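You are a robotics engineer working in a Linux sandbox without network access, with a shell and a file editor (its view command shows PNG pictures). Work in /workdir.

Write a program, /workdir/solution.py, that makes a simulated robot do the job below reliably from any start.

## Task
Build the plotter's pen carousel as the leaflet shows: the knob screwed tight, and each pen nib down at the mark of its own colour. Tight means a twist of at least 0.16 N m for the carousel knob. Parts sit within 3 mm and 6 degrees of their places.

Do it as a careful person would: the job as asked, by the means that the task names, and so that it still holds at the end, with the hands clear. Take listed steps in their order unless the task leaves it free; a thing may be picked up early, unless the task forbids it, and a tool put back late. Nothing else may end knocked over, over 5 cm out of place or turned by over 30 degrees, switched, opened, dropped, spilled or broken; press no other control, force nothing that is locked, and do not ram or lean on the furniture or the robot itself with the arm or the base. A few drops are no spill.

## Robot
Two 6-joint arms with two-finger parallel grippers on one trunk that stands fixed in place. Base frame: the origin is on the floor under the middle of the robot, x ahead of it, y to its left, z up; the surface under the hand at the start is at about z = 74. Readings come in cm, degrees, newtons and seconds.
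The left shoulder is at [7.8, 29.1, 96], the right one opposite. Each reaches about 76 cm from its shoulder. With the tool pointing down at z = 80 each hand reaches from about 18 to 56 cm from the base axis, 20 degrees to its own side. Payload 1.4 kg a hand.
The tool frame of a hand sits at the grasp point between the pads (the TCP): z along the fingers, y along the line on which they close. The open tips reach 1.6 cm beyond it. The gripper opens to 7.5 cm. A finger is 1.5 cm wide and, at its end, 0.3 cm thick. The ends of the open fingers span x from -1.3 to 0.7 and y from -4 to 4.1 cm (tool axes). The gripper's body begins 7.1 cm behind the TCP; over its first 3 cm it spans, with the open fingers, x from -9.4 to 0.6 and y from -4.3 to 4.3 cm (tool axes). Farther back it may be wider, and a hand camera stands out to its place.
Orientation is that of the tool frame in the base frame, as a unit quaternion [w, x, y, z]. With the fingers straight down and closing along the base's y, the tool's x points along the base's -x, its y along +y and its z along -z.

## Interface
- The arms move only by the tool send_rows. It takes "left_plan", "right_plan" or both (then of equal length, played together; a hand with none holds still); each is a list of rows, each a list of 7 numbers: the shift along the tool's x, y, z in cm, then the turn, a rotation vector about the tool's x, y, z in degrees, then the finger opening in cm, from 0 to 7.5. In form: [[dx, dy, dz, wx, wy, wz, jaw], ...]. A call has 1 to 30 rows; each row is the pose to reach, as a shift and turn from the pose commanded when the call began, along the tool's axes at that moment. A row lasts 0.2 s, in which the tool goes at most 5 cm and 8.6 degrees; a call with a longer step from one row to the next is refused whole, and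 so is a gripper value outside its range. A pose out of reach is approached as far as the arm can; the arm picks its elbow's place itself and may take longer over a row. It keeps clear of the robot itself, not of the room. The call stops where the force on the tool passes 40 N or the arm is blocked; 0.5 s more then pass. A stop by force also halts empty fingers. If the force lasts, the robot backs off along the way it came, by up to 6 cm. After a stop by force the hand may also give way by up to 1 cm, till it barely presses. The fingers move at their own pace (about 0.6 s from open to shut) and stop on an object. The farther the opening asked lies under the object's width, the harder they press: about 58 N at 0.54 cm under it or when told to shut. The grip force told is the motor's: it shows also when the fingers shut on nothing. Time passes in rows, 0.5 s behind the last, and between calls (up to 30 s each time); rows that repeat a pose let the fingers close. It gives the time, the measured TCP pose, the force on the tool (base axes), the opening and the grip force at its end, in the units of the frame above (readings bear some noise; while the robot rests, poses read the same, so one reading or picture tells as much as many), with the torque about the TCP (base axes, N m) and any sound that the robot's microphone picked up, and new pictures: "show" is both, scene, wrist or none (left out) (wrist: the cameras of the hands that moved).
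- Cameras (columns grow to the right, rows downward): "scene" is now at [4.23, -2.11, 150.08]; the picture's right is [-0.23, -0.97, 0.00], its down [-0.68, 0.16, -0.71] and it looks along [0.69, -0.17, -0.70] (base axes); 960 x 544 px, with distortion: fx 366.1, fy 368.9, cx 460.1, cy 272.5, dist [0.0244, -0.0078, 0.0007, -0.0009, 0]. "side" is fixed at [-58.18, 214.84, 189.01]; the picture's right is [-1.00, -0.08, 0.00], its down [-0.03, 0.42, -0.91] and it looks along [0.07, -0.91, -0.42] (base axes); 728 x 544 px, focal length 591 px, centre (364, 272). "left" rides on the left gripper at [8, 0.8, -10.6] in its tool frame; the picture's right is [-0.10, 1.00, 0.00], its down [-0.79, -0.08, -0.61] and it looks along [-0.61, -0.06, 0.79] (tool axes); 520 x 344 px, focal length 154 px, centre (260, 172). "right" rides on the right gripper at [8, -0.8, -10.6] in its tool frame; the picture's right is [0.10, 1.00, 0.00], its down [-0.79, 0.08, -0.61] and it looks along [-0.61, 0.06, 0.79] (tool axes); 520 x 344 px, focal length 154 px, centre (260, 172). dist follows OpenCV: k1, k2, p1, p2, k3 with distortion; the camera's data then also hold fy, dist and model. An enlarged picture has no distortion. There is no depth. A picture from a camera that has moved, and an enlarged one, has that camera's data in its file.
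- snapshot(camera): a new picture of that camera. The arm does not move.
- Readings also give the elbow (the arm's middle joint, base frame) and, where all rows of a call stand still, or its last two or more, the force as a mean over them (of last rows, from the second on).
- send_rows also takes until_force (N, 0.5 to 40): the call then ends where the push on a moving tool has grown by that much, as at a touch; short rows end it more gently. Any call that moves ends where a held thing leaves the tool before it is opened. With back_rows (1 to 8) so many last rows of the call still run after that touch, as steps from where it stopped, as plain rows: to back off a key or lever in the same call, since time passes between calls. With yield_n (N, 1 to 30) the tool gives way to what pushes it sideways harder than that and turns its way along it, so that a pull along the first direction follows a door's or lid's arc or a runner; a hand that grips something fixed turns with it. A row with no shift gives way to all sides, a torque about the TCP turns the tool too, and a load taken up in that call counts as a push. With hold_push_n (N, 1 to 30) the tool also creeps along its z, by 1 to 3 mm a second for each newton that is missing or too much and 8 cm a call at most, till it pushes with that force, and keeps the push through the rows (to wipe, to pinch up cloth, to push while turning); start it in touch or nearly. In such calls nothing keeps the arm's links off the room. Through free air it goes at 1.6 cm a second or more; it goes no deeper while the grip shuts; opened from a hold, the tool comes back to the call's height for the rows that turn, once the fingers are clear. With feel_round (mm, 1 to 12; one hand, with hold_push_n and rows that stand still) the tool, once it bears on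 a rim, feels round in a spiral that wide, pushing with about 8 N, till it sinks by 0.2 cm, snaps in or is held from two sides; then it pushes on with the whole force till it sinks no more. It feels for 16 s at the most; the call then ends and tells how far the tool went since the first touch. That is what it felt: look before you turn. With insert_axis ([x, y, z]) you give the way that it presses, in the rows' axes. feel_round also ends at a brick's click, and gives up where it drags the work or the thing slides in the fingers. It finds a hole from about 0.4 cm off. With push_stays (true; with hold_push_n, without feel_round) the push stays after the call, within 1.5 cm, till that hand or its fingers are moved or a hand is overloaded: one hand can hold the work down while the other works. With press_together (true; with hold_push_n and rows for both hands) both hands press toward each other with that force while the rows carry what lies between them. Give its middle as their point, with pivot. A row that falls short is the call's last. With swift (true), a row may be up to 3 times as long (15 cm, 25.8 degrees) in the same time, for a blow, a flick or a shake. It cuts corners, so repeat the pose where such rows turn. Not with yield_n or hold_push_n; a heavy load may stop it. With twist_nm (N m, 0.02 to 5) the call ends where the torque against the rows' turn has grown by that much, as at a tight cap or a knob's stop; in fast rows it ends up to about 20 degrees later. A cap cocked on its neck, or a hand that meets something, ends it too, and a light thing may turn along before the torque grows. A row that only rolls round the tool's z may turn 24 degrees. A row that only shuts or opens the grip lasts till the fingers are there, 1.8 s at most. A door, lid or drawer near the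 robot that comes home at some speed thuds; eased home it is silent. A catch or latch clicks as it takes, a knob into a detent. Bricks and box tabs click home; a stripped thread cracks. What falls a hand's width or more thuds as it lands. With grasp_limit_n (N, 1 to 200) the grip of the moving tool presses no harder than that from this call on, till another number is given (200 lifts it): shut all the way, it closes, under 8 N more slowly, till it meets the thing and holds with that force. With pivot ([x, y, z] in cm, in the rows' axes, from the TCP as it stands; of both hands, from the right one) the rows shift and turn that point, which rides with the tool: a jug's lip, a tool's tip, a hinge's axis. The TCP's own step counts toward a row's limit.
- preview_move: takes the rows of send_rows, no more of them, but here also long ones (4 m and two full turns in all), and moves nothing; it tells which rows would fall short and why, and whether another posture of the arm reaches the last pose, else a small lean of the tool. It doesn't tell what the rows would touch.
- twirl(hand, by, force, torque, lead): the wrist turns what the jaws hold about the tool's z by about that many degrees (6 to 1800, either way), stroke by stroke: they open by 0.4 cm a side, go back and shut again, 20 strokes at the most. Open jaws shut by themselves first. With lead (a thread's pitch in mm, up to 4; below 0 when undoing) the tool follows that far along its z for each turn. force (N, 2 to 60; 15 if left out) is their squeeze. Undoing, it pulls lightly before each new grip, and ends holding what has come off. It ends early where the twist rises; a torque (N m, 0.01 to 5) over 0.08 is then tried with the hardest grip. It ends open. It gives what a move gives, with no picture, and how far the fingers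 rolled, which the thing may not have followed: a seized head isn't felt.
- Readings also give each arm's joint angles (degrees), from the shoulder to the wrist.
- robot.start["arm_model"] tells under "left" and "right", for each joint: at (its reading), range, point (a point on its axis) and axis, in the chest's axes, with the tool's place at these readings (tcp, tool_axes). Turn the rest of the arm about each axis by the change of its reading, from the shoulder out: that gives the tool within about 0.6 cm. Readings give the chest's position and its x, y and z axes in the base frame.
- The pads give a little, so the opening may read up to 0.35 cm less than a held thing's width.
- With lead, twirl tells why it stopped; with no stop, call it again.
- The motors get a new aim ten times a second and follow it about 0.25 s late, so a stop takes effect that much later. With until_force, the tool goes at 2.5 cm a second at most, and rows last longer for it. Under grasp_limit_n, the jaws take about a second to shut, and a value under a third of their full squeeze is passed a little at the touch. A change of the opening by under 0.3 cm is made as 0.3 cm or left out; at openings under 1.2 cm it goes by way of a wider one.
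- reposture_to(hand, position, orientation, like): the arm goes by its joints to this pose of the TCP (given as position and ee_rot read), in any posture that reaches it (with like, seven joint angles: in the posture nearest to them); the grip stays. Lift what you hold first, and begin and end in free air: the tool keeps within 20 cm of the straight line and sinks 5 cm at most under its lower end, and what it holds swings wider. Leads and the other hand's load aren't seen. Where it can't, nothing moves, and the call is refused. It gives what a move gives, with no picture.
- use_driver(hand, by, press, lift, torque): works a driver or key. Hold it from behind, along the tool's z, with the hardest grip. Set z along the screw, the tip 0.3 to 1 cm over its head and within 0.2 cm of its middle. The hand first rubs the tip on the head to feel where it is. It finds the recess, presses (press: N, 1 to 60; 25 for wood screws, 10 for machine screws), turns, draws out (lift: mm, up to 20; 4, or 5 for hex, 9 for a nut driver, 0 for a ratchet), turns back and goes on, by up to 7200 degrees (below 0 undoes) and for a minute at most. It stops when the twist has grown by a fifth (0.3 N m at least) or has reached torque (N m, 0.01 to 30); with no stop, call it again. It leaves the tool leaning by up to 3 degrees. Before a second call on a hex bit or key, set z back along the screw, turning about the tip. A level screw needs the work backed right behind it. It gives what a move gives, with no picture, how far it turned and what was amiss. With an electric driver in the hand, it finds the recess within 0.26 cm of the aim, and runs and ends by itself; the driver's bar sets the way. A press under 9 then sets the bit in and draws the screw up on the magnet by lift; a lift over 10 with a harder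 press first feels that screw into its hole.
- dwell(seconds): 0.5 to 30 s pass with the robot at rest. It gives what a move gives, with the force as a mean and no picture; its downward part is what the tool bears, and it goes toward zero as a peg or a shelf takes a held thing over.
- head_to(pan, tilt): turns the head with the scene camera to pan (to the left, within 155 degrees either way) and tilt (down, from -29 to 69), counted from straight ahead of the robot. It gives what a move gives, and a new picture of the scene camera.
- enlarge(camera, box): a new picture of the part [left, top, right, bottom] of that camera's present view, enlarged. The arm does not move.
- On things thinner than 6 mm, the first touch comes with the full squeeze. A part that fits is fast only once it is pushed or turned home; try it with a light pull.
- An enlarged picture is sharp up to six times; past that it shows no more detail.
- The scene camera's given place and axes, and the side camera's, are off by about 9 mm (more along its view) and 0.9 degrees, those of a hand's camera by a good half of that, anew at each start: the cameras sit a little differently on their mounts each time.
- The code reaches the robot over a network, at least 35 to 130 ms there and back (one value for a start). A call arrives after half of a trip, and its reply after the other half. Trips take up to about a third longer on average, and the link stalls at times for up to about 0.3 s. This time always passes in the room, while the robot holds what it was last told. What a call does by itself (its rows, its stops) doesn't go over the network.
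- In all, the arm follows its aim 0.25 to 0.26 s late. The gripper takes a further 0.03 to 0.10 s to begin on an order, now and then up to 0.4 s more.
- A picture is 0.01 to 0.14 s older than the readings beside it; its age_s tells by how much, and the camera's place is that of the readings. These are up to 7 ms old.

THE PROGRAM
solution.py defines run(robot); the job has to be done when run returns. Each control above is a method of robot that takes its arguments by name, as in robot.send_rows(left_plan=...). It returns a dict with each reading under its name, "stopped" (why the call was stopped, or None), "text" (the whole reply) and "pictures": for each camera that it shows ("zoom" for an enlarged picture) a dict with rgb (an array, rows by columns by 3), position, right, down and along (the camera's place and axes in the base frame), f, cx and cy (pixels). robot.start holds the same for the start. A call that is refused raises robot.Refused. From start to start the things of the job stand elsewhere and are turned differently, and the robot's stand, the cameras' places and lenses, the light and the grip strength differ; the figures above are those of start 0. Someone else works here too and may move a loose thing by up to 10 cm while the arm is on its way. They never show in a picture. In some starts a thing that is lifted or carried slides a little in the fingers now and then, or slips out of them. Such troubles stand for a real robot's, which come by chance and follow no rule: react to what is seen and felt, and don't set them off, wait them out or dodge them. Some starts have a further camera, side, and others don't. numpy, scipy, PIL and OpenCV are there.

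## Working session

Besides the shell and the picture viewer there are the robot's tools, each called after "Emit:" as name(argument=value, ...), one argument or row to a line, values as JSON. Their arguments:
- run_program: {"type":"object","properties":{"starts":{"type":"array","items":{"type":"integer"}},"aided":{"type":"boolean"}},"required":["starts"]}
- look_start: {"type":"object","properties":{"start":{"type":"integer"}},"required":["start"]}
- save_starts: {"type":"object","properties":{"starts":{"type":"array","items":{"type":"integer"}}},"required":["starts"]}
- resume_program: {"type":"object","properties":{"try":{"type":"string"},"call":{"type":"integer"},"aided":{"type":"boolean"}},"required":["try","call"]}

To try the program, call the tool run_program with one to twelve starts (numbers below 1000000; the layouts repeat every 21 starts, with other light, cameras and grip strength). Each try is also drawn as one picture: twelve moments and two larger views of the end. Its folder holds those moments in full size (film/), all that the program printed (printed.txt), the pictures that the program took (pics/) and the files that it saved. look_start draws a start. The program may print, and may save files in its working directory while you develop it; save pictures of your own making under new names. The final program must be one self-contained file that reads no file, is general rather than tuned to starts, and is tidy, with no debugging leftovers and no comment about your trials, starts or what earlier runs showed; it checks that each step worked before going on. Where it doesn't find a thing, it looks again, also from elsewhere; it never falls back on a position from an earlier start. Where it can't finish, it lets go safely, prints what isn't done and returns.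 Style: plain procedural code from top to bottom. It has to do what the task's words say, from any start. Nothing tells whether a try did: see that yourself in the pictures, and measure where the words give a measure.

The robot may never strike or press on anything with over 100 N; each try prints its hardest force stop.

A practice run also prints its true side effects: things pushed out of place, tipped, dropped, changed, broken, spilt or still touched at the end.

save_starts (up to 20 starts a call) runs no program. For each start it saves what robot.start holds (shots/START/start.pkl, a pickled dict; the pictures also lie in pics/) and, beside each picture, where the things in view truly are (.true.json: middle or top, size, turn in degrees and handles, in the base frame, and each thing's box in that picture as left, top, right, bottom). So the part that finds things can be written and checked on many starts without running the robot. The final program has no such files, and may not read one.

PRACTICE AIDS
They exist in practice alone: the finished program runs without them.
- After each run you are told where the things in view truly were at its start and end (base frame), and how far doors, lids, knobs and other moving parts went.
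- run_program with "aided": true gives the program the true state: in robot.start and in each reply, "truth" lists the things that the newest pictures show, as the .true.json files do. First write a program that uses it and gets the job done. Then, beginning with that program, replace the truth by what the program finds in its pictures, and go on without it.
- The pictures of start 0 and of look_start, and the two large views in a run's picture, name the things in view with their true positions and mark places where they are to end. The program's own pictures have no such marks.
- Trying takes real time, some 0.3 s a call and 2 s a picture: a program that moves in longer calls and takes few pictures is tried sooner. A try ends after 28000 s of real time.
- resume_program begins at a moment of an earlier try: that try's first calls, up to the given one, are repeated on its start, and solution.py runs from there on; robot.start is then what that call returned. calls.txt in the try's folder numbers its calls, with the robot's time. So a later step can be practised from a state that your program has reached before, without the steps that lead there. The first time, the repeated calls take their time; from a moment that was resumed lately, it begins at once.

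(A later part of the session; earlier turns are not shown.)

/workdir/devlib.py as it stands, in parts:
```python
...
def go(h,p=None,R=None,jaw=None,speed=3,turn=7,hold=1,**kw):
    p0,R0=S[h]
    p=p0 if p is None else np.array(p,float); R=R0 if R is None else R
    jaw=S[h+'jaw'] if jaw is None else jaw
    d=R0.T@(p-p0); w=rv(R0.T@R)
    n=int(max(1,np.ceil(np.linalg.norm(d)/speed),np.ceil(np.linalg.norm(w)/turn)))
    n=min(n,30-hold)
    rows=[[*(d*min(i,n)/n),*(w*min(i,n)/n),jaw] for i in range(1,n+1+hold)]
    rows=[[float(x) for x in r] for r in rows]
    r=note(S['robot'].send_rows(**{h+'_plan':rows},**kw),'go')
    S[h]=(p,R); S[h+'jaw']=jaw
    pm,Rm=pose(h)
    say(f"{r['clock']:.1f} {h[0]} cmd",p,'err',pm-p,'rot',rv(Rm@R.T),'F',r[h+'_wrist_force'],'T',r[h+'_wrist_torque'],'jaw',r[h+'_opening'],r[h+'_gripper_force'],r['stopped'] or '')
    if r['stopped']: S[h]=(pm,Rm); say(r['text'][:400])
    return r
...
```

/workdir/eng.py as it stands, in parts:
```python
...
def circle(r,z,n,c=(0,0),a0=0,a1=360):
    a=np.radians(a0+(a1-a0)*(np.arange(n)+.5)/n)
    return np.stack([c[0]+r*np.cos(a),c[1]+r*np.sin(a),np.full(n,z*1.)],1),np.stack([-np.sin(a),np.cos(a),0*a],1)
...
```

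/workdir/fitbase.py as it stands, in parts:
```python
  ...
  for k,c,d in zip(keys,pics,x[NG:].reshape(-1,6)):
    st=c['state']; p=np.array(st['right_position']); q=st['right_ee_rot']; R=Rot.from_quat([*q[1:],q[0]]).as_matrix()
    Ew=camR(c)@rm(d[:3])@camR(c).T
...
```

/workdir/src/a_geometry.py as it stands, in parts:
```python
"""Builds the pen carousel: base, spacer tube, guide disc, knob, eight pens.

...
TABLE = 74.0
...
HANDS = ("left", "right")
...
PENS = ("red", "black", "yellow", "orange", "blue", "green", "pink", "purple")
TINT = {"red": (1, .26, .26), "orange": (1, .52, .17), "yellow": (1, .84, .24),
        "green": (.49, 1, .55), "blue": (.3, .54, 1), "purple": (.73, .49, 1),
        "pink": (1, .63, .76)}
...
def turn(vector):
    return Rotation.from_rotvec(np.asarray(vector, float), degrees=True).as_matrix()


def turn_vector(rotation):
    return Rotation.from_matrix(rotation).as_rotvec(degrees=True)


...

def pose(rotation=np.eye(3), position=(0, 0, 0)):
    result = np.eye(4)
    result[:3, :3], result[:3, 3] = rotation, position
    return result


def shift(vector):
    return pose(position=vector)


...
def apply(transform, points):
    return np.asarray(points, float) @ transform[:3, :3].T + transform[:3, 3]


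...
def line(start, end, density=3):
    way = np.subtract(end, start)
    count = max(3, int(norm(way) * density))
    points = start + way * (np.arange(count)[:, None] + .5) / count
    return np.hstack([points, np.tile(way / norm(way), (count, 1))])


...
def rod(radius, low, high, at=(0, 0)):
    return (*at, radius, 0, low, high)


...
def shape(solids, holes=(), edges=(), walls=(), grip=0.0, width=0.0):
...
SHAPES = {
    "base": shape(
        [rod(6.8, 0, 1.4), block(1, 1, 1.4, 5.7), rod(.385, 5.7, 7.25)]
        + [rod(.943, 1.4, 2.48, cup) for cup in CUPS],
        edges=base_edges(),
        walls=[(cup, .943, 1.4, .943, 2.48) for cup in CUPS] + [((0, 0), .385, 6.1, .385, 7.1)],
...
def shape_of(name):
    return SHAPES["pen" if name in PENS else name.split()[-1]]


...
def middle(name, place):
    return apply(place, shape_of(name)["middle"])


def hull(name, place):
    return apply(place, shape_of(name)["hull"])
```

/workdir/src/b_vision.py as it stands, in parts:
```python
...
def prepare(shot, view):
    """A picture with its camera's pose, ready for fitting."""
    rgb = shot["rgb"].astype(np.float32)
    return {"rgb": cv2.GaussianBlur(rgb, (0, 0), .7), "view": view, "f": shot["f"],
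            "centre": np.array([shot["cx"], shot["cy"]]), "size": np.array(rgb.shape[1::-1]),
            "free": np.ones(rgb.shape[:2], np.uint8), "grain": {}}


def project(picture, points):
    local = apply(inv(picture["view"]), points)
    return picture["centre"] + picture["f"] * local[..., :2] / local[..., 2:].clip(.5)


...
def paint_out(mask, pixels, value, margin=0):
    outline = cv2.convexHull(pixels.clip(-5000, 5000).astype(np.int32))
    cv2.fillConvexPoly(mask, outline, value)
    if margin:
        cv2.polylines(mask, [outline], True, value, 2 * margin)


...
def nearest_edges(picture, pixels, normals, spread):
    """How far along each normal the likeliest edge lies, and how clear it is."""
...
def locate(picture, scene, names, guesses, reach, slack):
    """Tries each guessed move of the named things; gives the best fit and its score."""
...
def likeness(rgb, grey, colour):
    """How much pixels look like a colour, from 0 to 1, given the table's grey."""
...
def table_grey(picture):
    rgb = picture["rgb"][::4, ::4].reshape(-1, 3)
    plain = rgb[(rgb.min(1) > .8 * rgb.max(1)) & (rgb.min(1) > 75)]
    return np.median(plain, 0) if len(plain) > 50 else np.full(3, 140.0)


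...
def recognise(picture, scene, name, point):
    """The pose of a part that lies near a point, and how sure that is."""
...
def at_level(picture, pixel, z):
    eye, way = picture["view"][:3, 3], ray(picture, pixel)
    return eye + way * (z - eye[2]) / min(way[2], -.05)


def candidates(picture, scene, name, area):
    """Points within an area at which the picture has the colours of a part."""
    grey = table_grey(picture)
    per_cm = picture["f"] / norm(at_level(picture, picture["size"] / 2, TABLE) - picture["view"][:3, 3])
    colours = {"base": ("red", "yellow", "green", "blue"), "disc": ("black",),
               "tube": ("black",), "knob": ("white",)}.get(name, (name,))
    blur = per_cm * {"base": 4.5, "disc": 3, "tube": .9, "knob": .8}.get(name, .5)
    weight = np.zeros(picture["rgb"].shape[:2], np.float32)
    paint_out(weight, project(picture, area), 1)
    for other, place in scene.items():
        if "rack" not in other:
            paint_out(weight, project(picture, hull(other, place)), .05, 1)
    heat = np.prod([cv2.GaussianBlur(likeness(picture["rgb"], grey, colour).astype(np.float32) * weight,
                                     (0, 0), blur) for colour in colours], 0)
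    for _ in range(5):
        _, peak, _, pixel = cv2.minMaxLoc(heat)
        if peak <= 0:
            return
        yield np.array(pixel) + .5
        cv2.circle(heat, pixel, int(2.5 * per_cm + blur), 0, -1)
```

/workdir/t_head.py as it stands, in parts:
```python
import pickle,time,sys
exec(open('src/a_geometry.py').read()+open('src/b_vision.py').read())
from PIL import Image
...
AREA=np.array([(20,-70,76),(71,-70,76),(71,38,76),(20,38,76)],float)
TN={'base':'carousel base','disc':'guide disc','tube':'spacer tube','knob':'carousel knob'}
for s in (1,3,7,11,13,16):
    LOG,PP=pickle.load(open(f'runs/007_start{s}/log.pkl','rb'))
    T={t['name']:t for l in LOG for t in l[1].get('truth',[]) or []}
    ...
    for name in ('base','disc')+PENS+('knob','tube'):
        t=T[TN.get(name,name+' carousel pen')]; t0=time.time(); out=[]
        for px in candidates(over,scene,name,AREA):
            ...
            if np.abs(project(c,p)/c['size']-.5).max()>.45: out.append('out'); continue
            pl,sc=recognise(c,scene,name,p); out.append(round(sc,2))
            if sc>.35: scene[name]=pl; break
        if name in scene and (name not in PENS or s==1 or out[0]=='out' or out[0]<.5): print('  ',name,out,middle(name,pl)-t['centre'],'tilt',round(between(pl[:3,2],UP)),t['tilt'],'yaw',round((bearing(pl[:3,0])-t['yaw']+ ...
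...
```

View /workdir/pics/a.png

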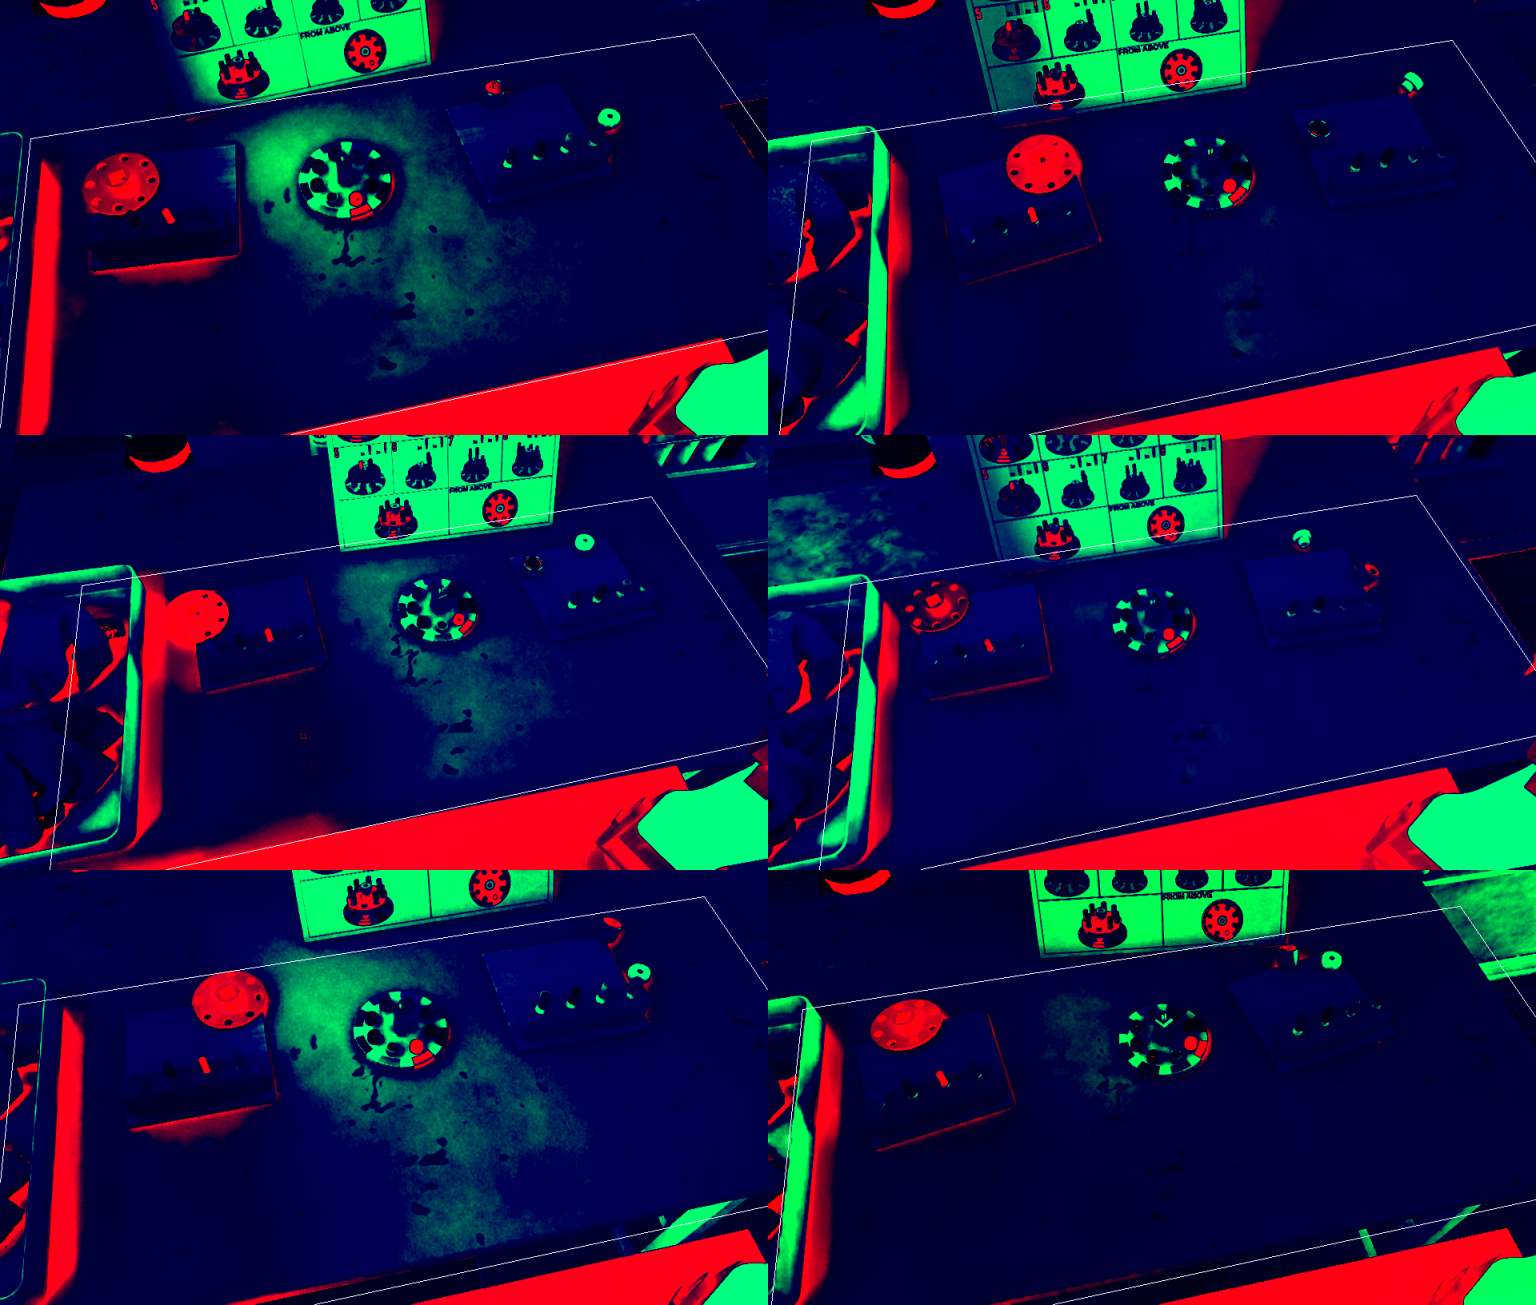

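```bash
cd /workdir && cat > t_like.py <<'E'
import pickle,time,sys
exec(open('src/a_geometry.py').read()+open('src/b_vision.py').read())
from PIL import Image
def view(c): return pose(Rotation.from_matrix(np.stack([c['right'],c['down'],c['along']],1)).as_matrix(),c['position'])
AREA=np.array([(24,-70,76),(72,-70,76),(72,38,76),(24,38,76)],float)
TN={'base':'carousel base','disc':'guide disc','tube':'spacer tube','knob':'carousel knob'}
G=lambda a,s: cv2.GaussianBlur(a,(0,0),s)
def doh(a,s):
    a=G(a,s); gy,gx=np.gradient(a); yy,xy=np.gradient(gy); xx=np.gradient(gx,axis=1)
    return -(xx+yy)/2-np.hypot((xx-yy)/2,xy)
def shi(a,s):
    gy,gx=np.gradient(a); xx,yy,xy=G(gx*gx,s),G(gy*gy,s),G(gx*gy,s)
    return (xx+yy)/2-np.hypot((xx-yy)/2,xy)
for s in (1,3,7,11,13,16):
    LOG,PP=pickle.load(open(f'runs/007_start{s}/log.pkl','rb'))
    T={t['name']:t for l in LOG for t in l[1].get('truth',[]) or []}
    o=prepare(PP['over'],view(PP['over'])); g=table_grey(o)
    k=o['f']/norm(at_level(o,o['size']/2,74)-o['view'][:3,3])
    hi,lo=np.log((o['rgb']/g).max(2)+.1),np.log((o['rgb']/g).min(2)+.1)
    c=prepare(PP['h_base'],view(PP['h_base'])); t=np.array(T['carousel base']['centre']); pl,_=recognise(c,{},'base',t); off=middle('base',pl)-t
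    order=['base','disc']+list(PENS)+['knob','tube']; res=[]
    for name,maps in (('disc',[doh(-hi,3.5*k),G(-hi,2.5*k)-G(-hi,6*k)]),('black',[doh(-hi,.7*k),shi(hi,.8*k)]),('knob',[doh(lo,1.1*k),doh(hi+lo,1.1*k),doh(hi,1.1*k)]),('tube',[doh(-hi,k),shi(hi,1.2*k),shi(lo+hi,1.2*k)])):
        w=np.zeros(hi.shape,np.float32); paint_out(w,project(o,AREA),1)
        for n in order[:order.index(name)]:
            t=T[TN.get(n,n+' carousel pen')]; paint_out(w,project(o,hull(n,shift(t['centre']+off-shape_of(n)['middle']))),.1,int(k*.7))
        t=T[TN.get(name,name+' carousel pen')]; px=project(o,t['centre']+off+[0,0,2*(name=='black')]); r=[]
        for m in maps:
            h=(m*w).astype(np.float32); pk=[];rank=None
            for i in range(15):
                _,p,_,q=cv2.minMaxLoc(h); cv2.circle(h,q,int(k*(7 if name=='disc' else 3.5)),0,-1); pk.append(p)
                if rank is None and norm(px-q)<2.5*k: rank=i
            r.append((rank,round(pk[rank]/pk[rank+1],1) if rank is not None and rank<14 else 0))
        res.append(f'{name} {r}')
    print(s,*res)
E
python3 t_like.py
```

```text
1 disc [(0, 1.8), (0, 1.7)] black [(0, 1.5), (0, 1.2)] knob [(0, 2.1), (0, 2.4), (0, 1.4)] tube [(0, 1.1), (2, 1.0), (3, 1.3)]
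3 disc [(0, 2.9), (0, 2.0)] black [(0, 1.0), (4, 1.1)] knob [(0, 1.0), (0, 1.3), (0, 1.3)] tube [(1, 1.2), (5, 1.0), (7, 1.2)]
7 disc [(0, 2.2), (0, 1.8)] black [(1, 1.2), (3, 1.0)] knob [(0, 1.7), (0, 1.4), (0, 1.2)] tube [(1, 1.5), (5, 1.2), (5, 1.2)]
11 disc [(0, 1.6), (0, 1.7)] black [(0, 1.2), (3, 1.2)] knob [(0, 1.8), (0, 2.0), (0, 1.5)] tube [(5, 1.0), (6, 1.2), (10, 1.1)]
13 disc [(0, 4.1), (0, 2.3)] black [(0, 1.3), (2, 1.2)] knob [(0, 1.2), (0, 1.4), (1, 1.0)] tube [(4, 1.2), (7, 1.1), (8, 1.0)]
16 disc [(0, 2.8), (0, 1.9)] black [(0, 1.5), (0, 1.0)] knob [(0, 2.1), (0, 1.8), (0, 1.5)] tube [(5, 1.0), (3, 1.1), (3, 1.2)]
```

```bash
cd /workdir && python3 - <<'E'
s=open('src/b_vision.py').read()
i=s.index('def candidates(')
s=s[:i]+'''def blobs(image, size):
    """How much each pixel is the middle of a bright spot of that size."""
    dy, dx = np.gradient(cv2.GaussianBlur(image.astype(np.float32), (0, 0), size))
    (yy, xy), xx = np.gradient(dy), np.gradient(dx, axis=1)
    return -(xx + yy) / 2 - np.hypot((xx - yy) / 2, xy)


def candidates(picture, scene, name, area):
    """The pixels within an area that look most like a part, best first."""
    rgb, grey = picture["rgb"], table_grey(picture)
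    per_cm = picture["f"] / norm(at_level(picture, picture["size"] / 2, TABLE) - picture["view"][:3, 3])
    size = per_cm * {"base": 4.5, "disc": 3.5, "tube": 1, "knob": 1.1}.get(name, .7)
    light = np.log(rgb / grey + .1)
    if name == "base":
        heat = np.prod([cv2.GaussianBlur(likeness(rgb, grey, colour), (0, 0), size)
                        for colour in ("red", "yellow", "green", "blue")], 0)
    elif name in TINT:
        heat = blobs(likeness(rgb, grey, name), size)
    else:
        heat = blobs(light.max(2) + light.min(2) if name == "knob" else -light.max(2), size)
    weight = np.zeros(heat.shape, np.float32)
    paint_out(weight, project(picture, area), 1)
    for other, place in scene.items():
        if "rack" not in other:
            paint_out(weight, project(picture, hull(other, place)), .1, int(.5 * per_cm))
    heat = heat * weight * picture["free"]
    for _ in range(14 if name == "tube" else 6):
        _, peak, _, pixel = cv2.minMaxLoc(heat)
        if peak <= 0:
            return
        yield np.array(pixel) + .5
        cv2.circle(heat, pixel, int(2.5 * per_cm + size), 0, -1)

'''
open('src/b_vision.py','w').write(s)
E
sed -i 's/AREA=np.array.*/AREA=np.array([(24,-70,76),(72,-70,76),(72,38,76),(24,38,76)],float)/; s/out.append(round(sc,2))/out.append(round(float(sc),2))/; s/if sc>.35: scene/if sc>.38: scene/' t_head.py && python3 t_head.py | grep -v -E "base|disc"
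cat > t_fing.py <<'E'
import pickle,time,sys
exec(open('src/a_geometry.py').read()+open('src/b_vision.py').read())
from PIL import Image
np.set_printoptions(precision=2,suppress=True,linewidth=200)
def view(c): return pose(Rotation.from_matrix(np.stack([c['right'],c['down'],c['along']],1)).as_matrix(),c['position'])
# polyline vertices: outer silhouette, inner silhouette
V0=np.array([(.55,.2,1.55),(.6,.62,-.4),(.6,1.9,-3.4),(.55,0,1.55),(-.7,0,1.55),(-1.5,0,.8),(-3.5,0,-1.5)])
SEG=[(0,1),(1,2),(3,4),(4,5),(5,6)]
D=[]
for s in (1,3,7,11,13,16):
    LOG,PP=pickle.load(open(f'runs/007_start{s}/log.pkl','rb'))
    for h in HANDS:
        c=PP[h+'_f75']; st=c['state']; q=st[h+'_ee_rot']; T=pose(Rotation.from_quat([*q[1:],q[0]]).as_matrix(),st[h+'_position'])
        D.append([prepare(c,inv(T)@view(c)),st[h+'_opening'],np.eye(4)])
def edges(V,j):
    return np.vstack([line(V[a]*[1,s,1]+[0,s*j/2,0],V[b]*[1,s,1]+[0,s*j/2,0],1e-9) if 0 else np.hstack([(V[a]+(V[b]-V[a])*np.linspace(.1,.9,n)[:,None])*[1,s,1]+[0,s*j/2,0],np.tile((V[b]-V[a])*[1,s,1]/norm(V[b]-V[a]),(n,1))]) for s in(-1,1) for (a,b),n in zip(SEG,(12,12,6,6,10))])
for d in D:
    SHAPES['fingers']=shape([rod(.01,0,.01)],edges=[edges(V0,d[1])])
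    ch,sc=locate(d[0],{'fingers':np.eye(4)},['fingers'],[shift(d[0]['view'][:3,2]*k) for k in(-.6,0,.6)],1,(.5,.4)); d[2]=ch
V=V0.copy(); free=[(0,1),(1,1),(1,2),(2,1),(4,0),(5,0),(5,2),(6,0),(1,0),(2,0),(4,2)]
for spread in (4,3,3,2,2,1.5,1,1,1):
    A=[];B=[];W=[]; n=len(free)+6*len(D)
    for k,(pic,j,ch) in enumerate(D):
        e=edges(V,j); px=project(pic,apply(ch,e[:,:3])); al=project(pic,apply(ch,e[:,:3]+.01*e[:,3:]))-px; al/=norm(al,axis=1,keepdims=True); nr=np.stack([-al[:,1],al[:,0]],1)
        off,w=nearest_edges(pic,px,nr,spread); w*=((px>3)&(px<pic['size']-3)).all(1); J=np.zeros((len(e),n))
        for i,f in enumerate(free):
            U=V.copy(); U[f]+=1e-3; J[:,i]=((project(pic,apply(ch,edges(U,j)[:,:3]))-px)*nr).sum(1)/1e-3
        for i in range(6):
            x=np.eye(6)[i]*1e-3; J[:,len(free)+6*k+i]=((project(pic,apply(pose(turn(x[:3]),x[3:])@ch,e[:,:3]))-px)*nr).sum(1)/1e-3
        A.append(J);B.append(off);W.append(w); pic['dbg']=px,off,w
    A=np.vstack(A);B=np.hstack(B);W=np.hstack(W); x=np.zeros(n)
    cur=np.hstack([[V[f]-V0[f] for f in free]]+[np.hstack([turn_vector(d[2][:3,:3]),d[2][:3,3]]) for d in D]); pr=np.hstack([[.2]*len(free)]+[[.3]*3+[.3]*3]*len(D))**-2.*3
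    for _ in range(5):
        w=W/(1+((B-A@x)/(.7*spread))**2)**2/spread**2; x=np.linalg.solve(A.T@(A*w[:,None])+np.diag(pr),A.T@(w*B)-pr*cur)
    for i,f in enumerate(free): V[f]+=x[i]
    for k,d in enumerate(D): y=x[len(free)+6*k:][:6]; d[2]=pose(turn(y[:3]),y[3:])@d[2]
print(V.round(2).tolist(),np.mean(W*np.exp(-.5*B**2)))
X=np.array([np.hstack([turn_vector(d[2][:3,:3]),d[2][:3,3]]) for d in D]); print(X,X.mean(0))
ims=[]
for pic,_,_ in D[:6]:
    im=pic['rgb'].clip(0,255).astype(np.uint8).copy()
    for p,o,w in zip(*pic['dbg']): cv2.circle(im,tuple((p-.5).round().astype(int)),1,(0,255,0) if abs(o)<1 and w>.3 else (255,0,0),-1)
    ims.append(im)
Image.fromarray(np.vstack([np.hstack(ims[:3]),np.hstack(ims[3:])])).save('pics/a.png')
E
python3 t_fing.py
```

```text
start 1
   red [0.58] [ 2.04  0.57 -1.12] tilt 2 0 yaw 85 0.3
   black [0.59] [ 1.44  0.18 -0.45] tilt 2 0 yaw 94 0.3
   yellow [0.58] [ 1.73  0.25 -0.98] tilt 2 0 yaw 94 0.3
   orange [0.53] [1.32 1.21 0.07] tilt 4 0 yaw 85 0.4
   blue [0.6] [ 1.92  0.61 -0.92] tilt 2 0 yaw 85 0.3
   green [0.6] [ 1.63  0.27 -0.62] tilt 2 0 yaw 94 0.4
   pink [0.54] [0.71 1.69 1.03] tilt 6 0 yaw 85 0.3
   purple [0.59] [ 1.42  0.09 -0.39] tilt 3 0 yaw 94 0.4
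   knob [0.53] [0.01 2.44 1.78] tilt 3 0 yaw -55 0.4
   tube [0.54] [ 1.91  0.73 -0.92] tilt 2 0 yaw -115 0.4
start 3
   pink ['out', 0.0, 0.51] [-0.01 -0.2   0.  ] tilt 2 0 yaw 91 0.6
   knob [0.44] [-0.75  0.28  0.96] tilt 65 64 yaw -73 0.4
   tube ['out', 0.64] [ 0.31 -0.5  -0.38] tilt 1 0 yaw 16 0.3
start 7
   black ['out', 0.59] [1.16 0.5  0.53] tilt 2 0 yaw 85 0.3
   pink [0.0, 0.57] [-0.44  2.13  0.96] tilt 5 0 yaw 85 0.6
   knob [0.44] [ 0.56  0.85 -0.63] tilt 6 0 yaw -80 0.4
   tube ['out', 0.63] [ 1.18  0.49 -1.11] tilt 1 0 yaw -143 0.3
start 11
   pink ['out', 0.0, 0.55] [-1.17  2.12  1.89] tilt 5 0 yaw 93 0.5
   knob [0.52] [-0.64  1.3   0.78] tilt 91 90 yaw -87 0.4
   tube ['out', 0.23, 'out', 'out', 'out', 0.58] [ 0.48  0.58 -0.83] tilt 22 19 yaw 22 0.6
start 13
   knob [0.49] [-2.68  2.78  2.38] tilt 3 0 yaw 172 0.4
   tube ['out', 'out', 'out', 0.36, 0.47] [-0.57  0.87 -0.39] tilt 20 16 yaw -72 0.7
start 16
   knob [0.51] [-3.55  1.49  1.12] tilt 1 0 yaw 5 0.4
   tube [0.21, 0.2, 0.15, 'out', 0.15, 'out', 0.4] [-2.56  0.56 -0.31] tilt 22 25 yaw -159 1.6
[[0.55, 0.25, 1.55], [0.49, 0.67, -0.53], [0.4, 1.73, -3.4], [0.55, 0.0, 1.55], [-0.57, 0.0, 1.59], [-1.45, 0.0, 0.66], [-3.04, 0.0, -1.5]] 0.5601847061649144
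[[ 0.05  0.   -0.04 -0.15 -0.14  0.28]
 [-0.16 -0.03  0.16  0.78 -0.15 -0.46]
 [ 0.03  0.02 -0.04 -0.17 -0.1  -0.14]
 [ 0.02 -0.01 -0.03 -0.4  -0.34 -0.13]
 [ 0.07 -0.01 -0.06 -0.22  0.2   0.1 ]
 [-0.02 -0.   -0.06  0.36  1.04 -0.22]
 [ 0.17 -0.02 -0.15  0.6  -0.08 -0.55]
 [ 0.15  0.01 -0.1  -0.43 -0.04  0.24]
 [ 0.02 -0.01  0.01  0.08 -0.04 -0.03]
 [ 0.02 -0.   -0.04 -0.19  0.47  0.53]
 [-0.   -0.01  0.    0.05 -0.06 -0.03]
 [-0.01  0.02  0.05  0.55  0.02  0.28]] [ 0.03 -0.   -0.03  0.07  0.07 -0.01]
```

View /workdir/pics/a.png

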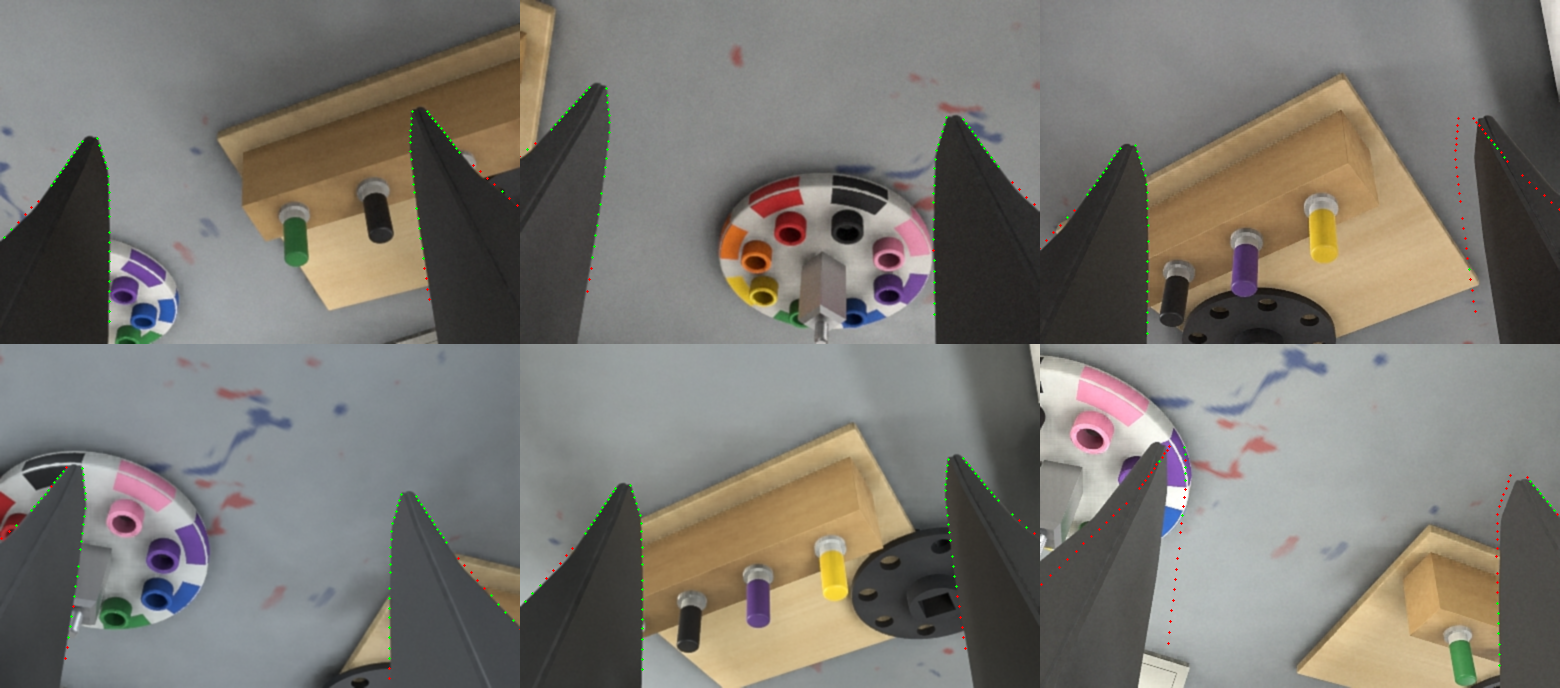

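```bash
cd /workdir && sed -i 's/^V0=.*/V0=np.array([(.55,.25,1.55),(.55,.66,-.4),(.4,1.9,-3.4),(.55,0,1.55),(-.57,0,1.55),(-1.45,0,.66),(-2.6,0,-.9)])/; s/^SEG=.*/SEG=[(0,1),(3,4),(4,5),(5,6)]/; s/(12,12,6,6,10)/(14,7,7,8)/; s/for k in(-.6,0,.6)\]/for k in np.arange(-1.5,1.6,.25)]/; s/free=\[.*\]$/free=[(0,1),(1,1),(4,0),(5,0),(5,2),(6,0),(1,0),(4,2)]/; s/\[\[.3\]\*3+\[.3\]\*3\]/[[.8]*3+[.5]*3]/' t_fing.py && python3 t_fing.py
```

```text
[[0.55, 0.27, 1.55], [0.57, 0.59, -0.4], [0.4, 1.9, -3.4], [0.55, 0.0, 1.55], [-0.55, 0.0, 1.55], [-1.49, 0.0, 0.56], [-2.55, 0.0, -0.9]] 0.9123798717082183
[[ 0.16 -0.11 -0.1  -0.17 -0.14  0.32]
 [-0.32 -0.06  0.22  0.76 -0.15 -0.44]
 [-0.25  0.17  0.11  0.19  0.14 -0.83]
 [-0.02  0.01 -0.07 -0.42 -0.34 -0.1 ]
 [ 0.2  -0.03 -0.07 -0.24  0.2   0.13]
 [-0.63  0.21  0.48  0.74  0.76 -1.04]
 [ 0.35 -0.12 -0.29  0.58 -0.08 -0.52]
 [ 0.32  0.08 -0.25 -0.46 -0.04  0.3 ]
 [ 0.13  0.01  0.1   0.06 -0.03  0.  ]
 [-0.33 -0.05  0.22 -0.22  0.51  0.72]
 [ 0.04 -0.21 -0.07  0.21 -0.04 -0.81]
 [ 0.04  0.12  0.19  0.53  0.02  0.31]] [-0.03  0.    0.04  0.13  0.07 -0.16]
```

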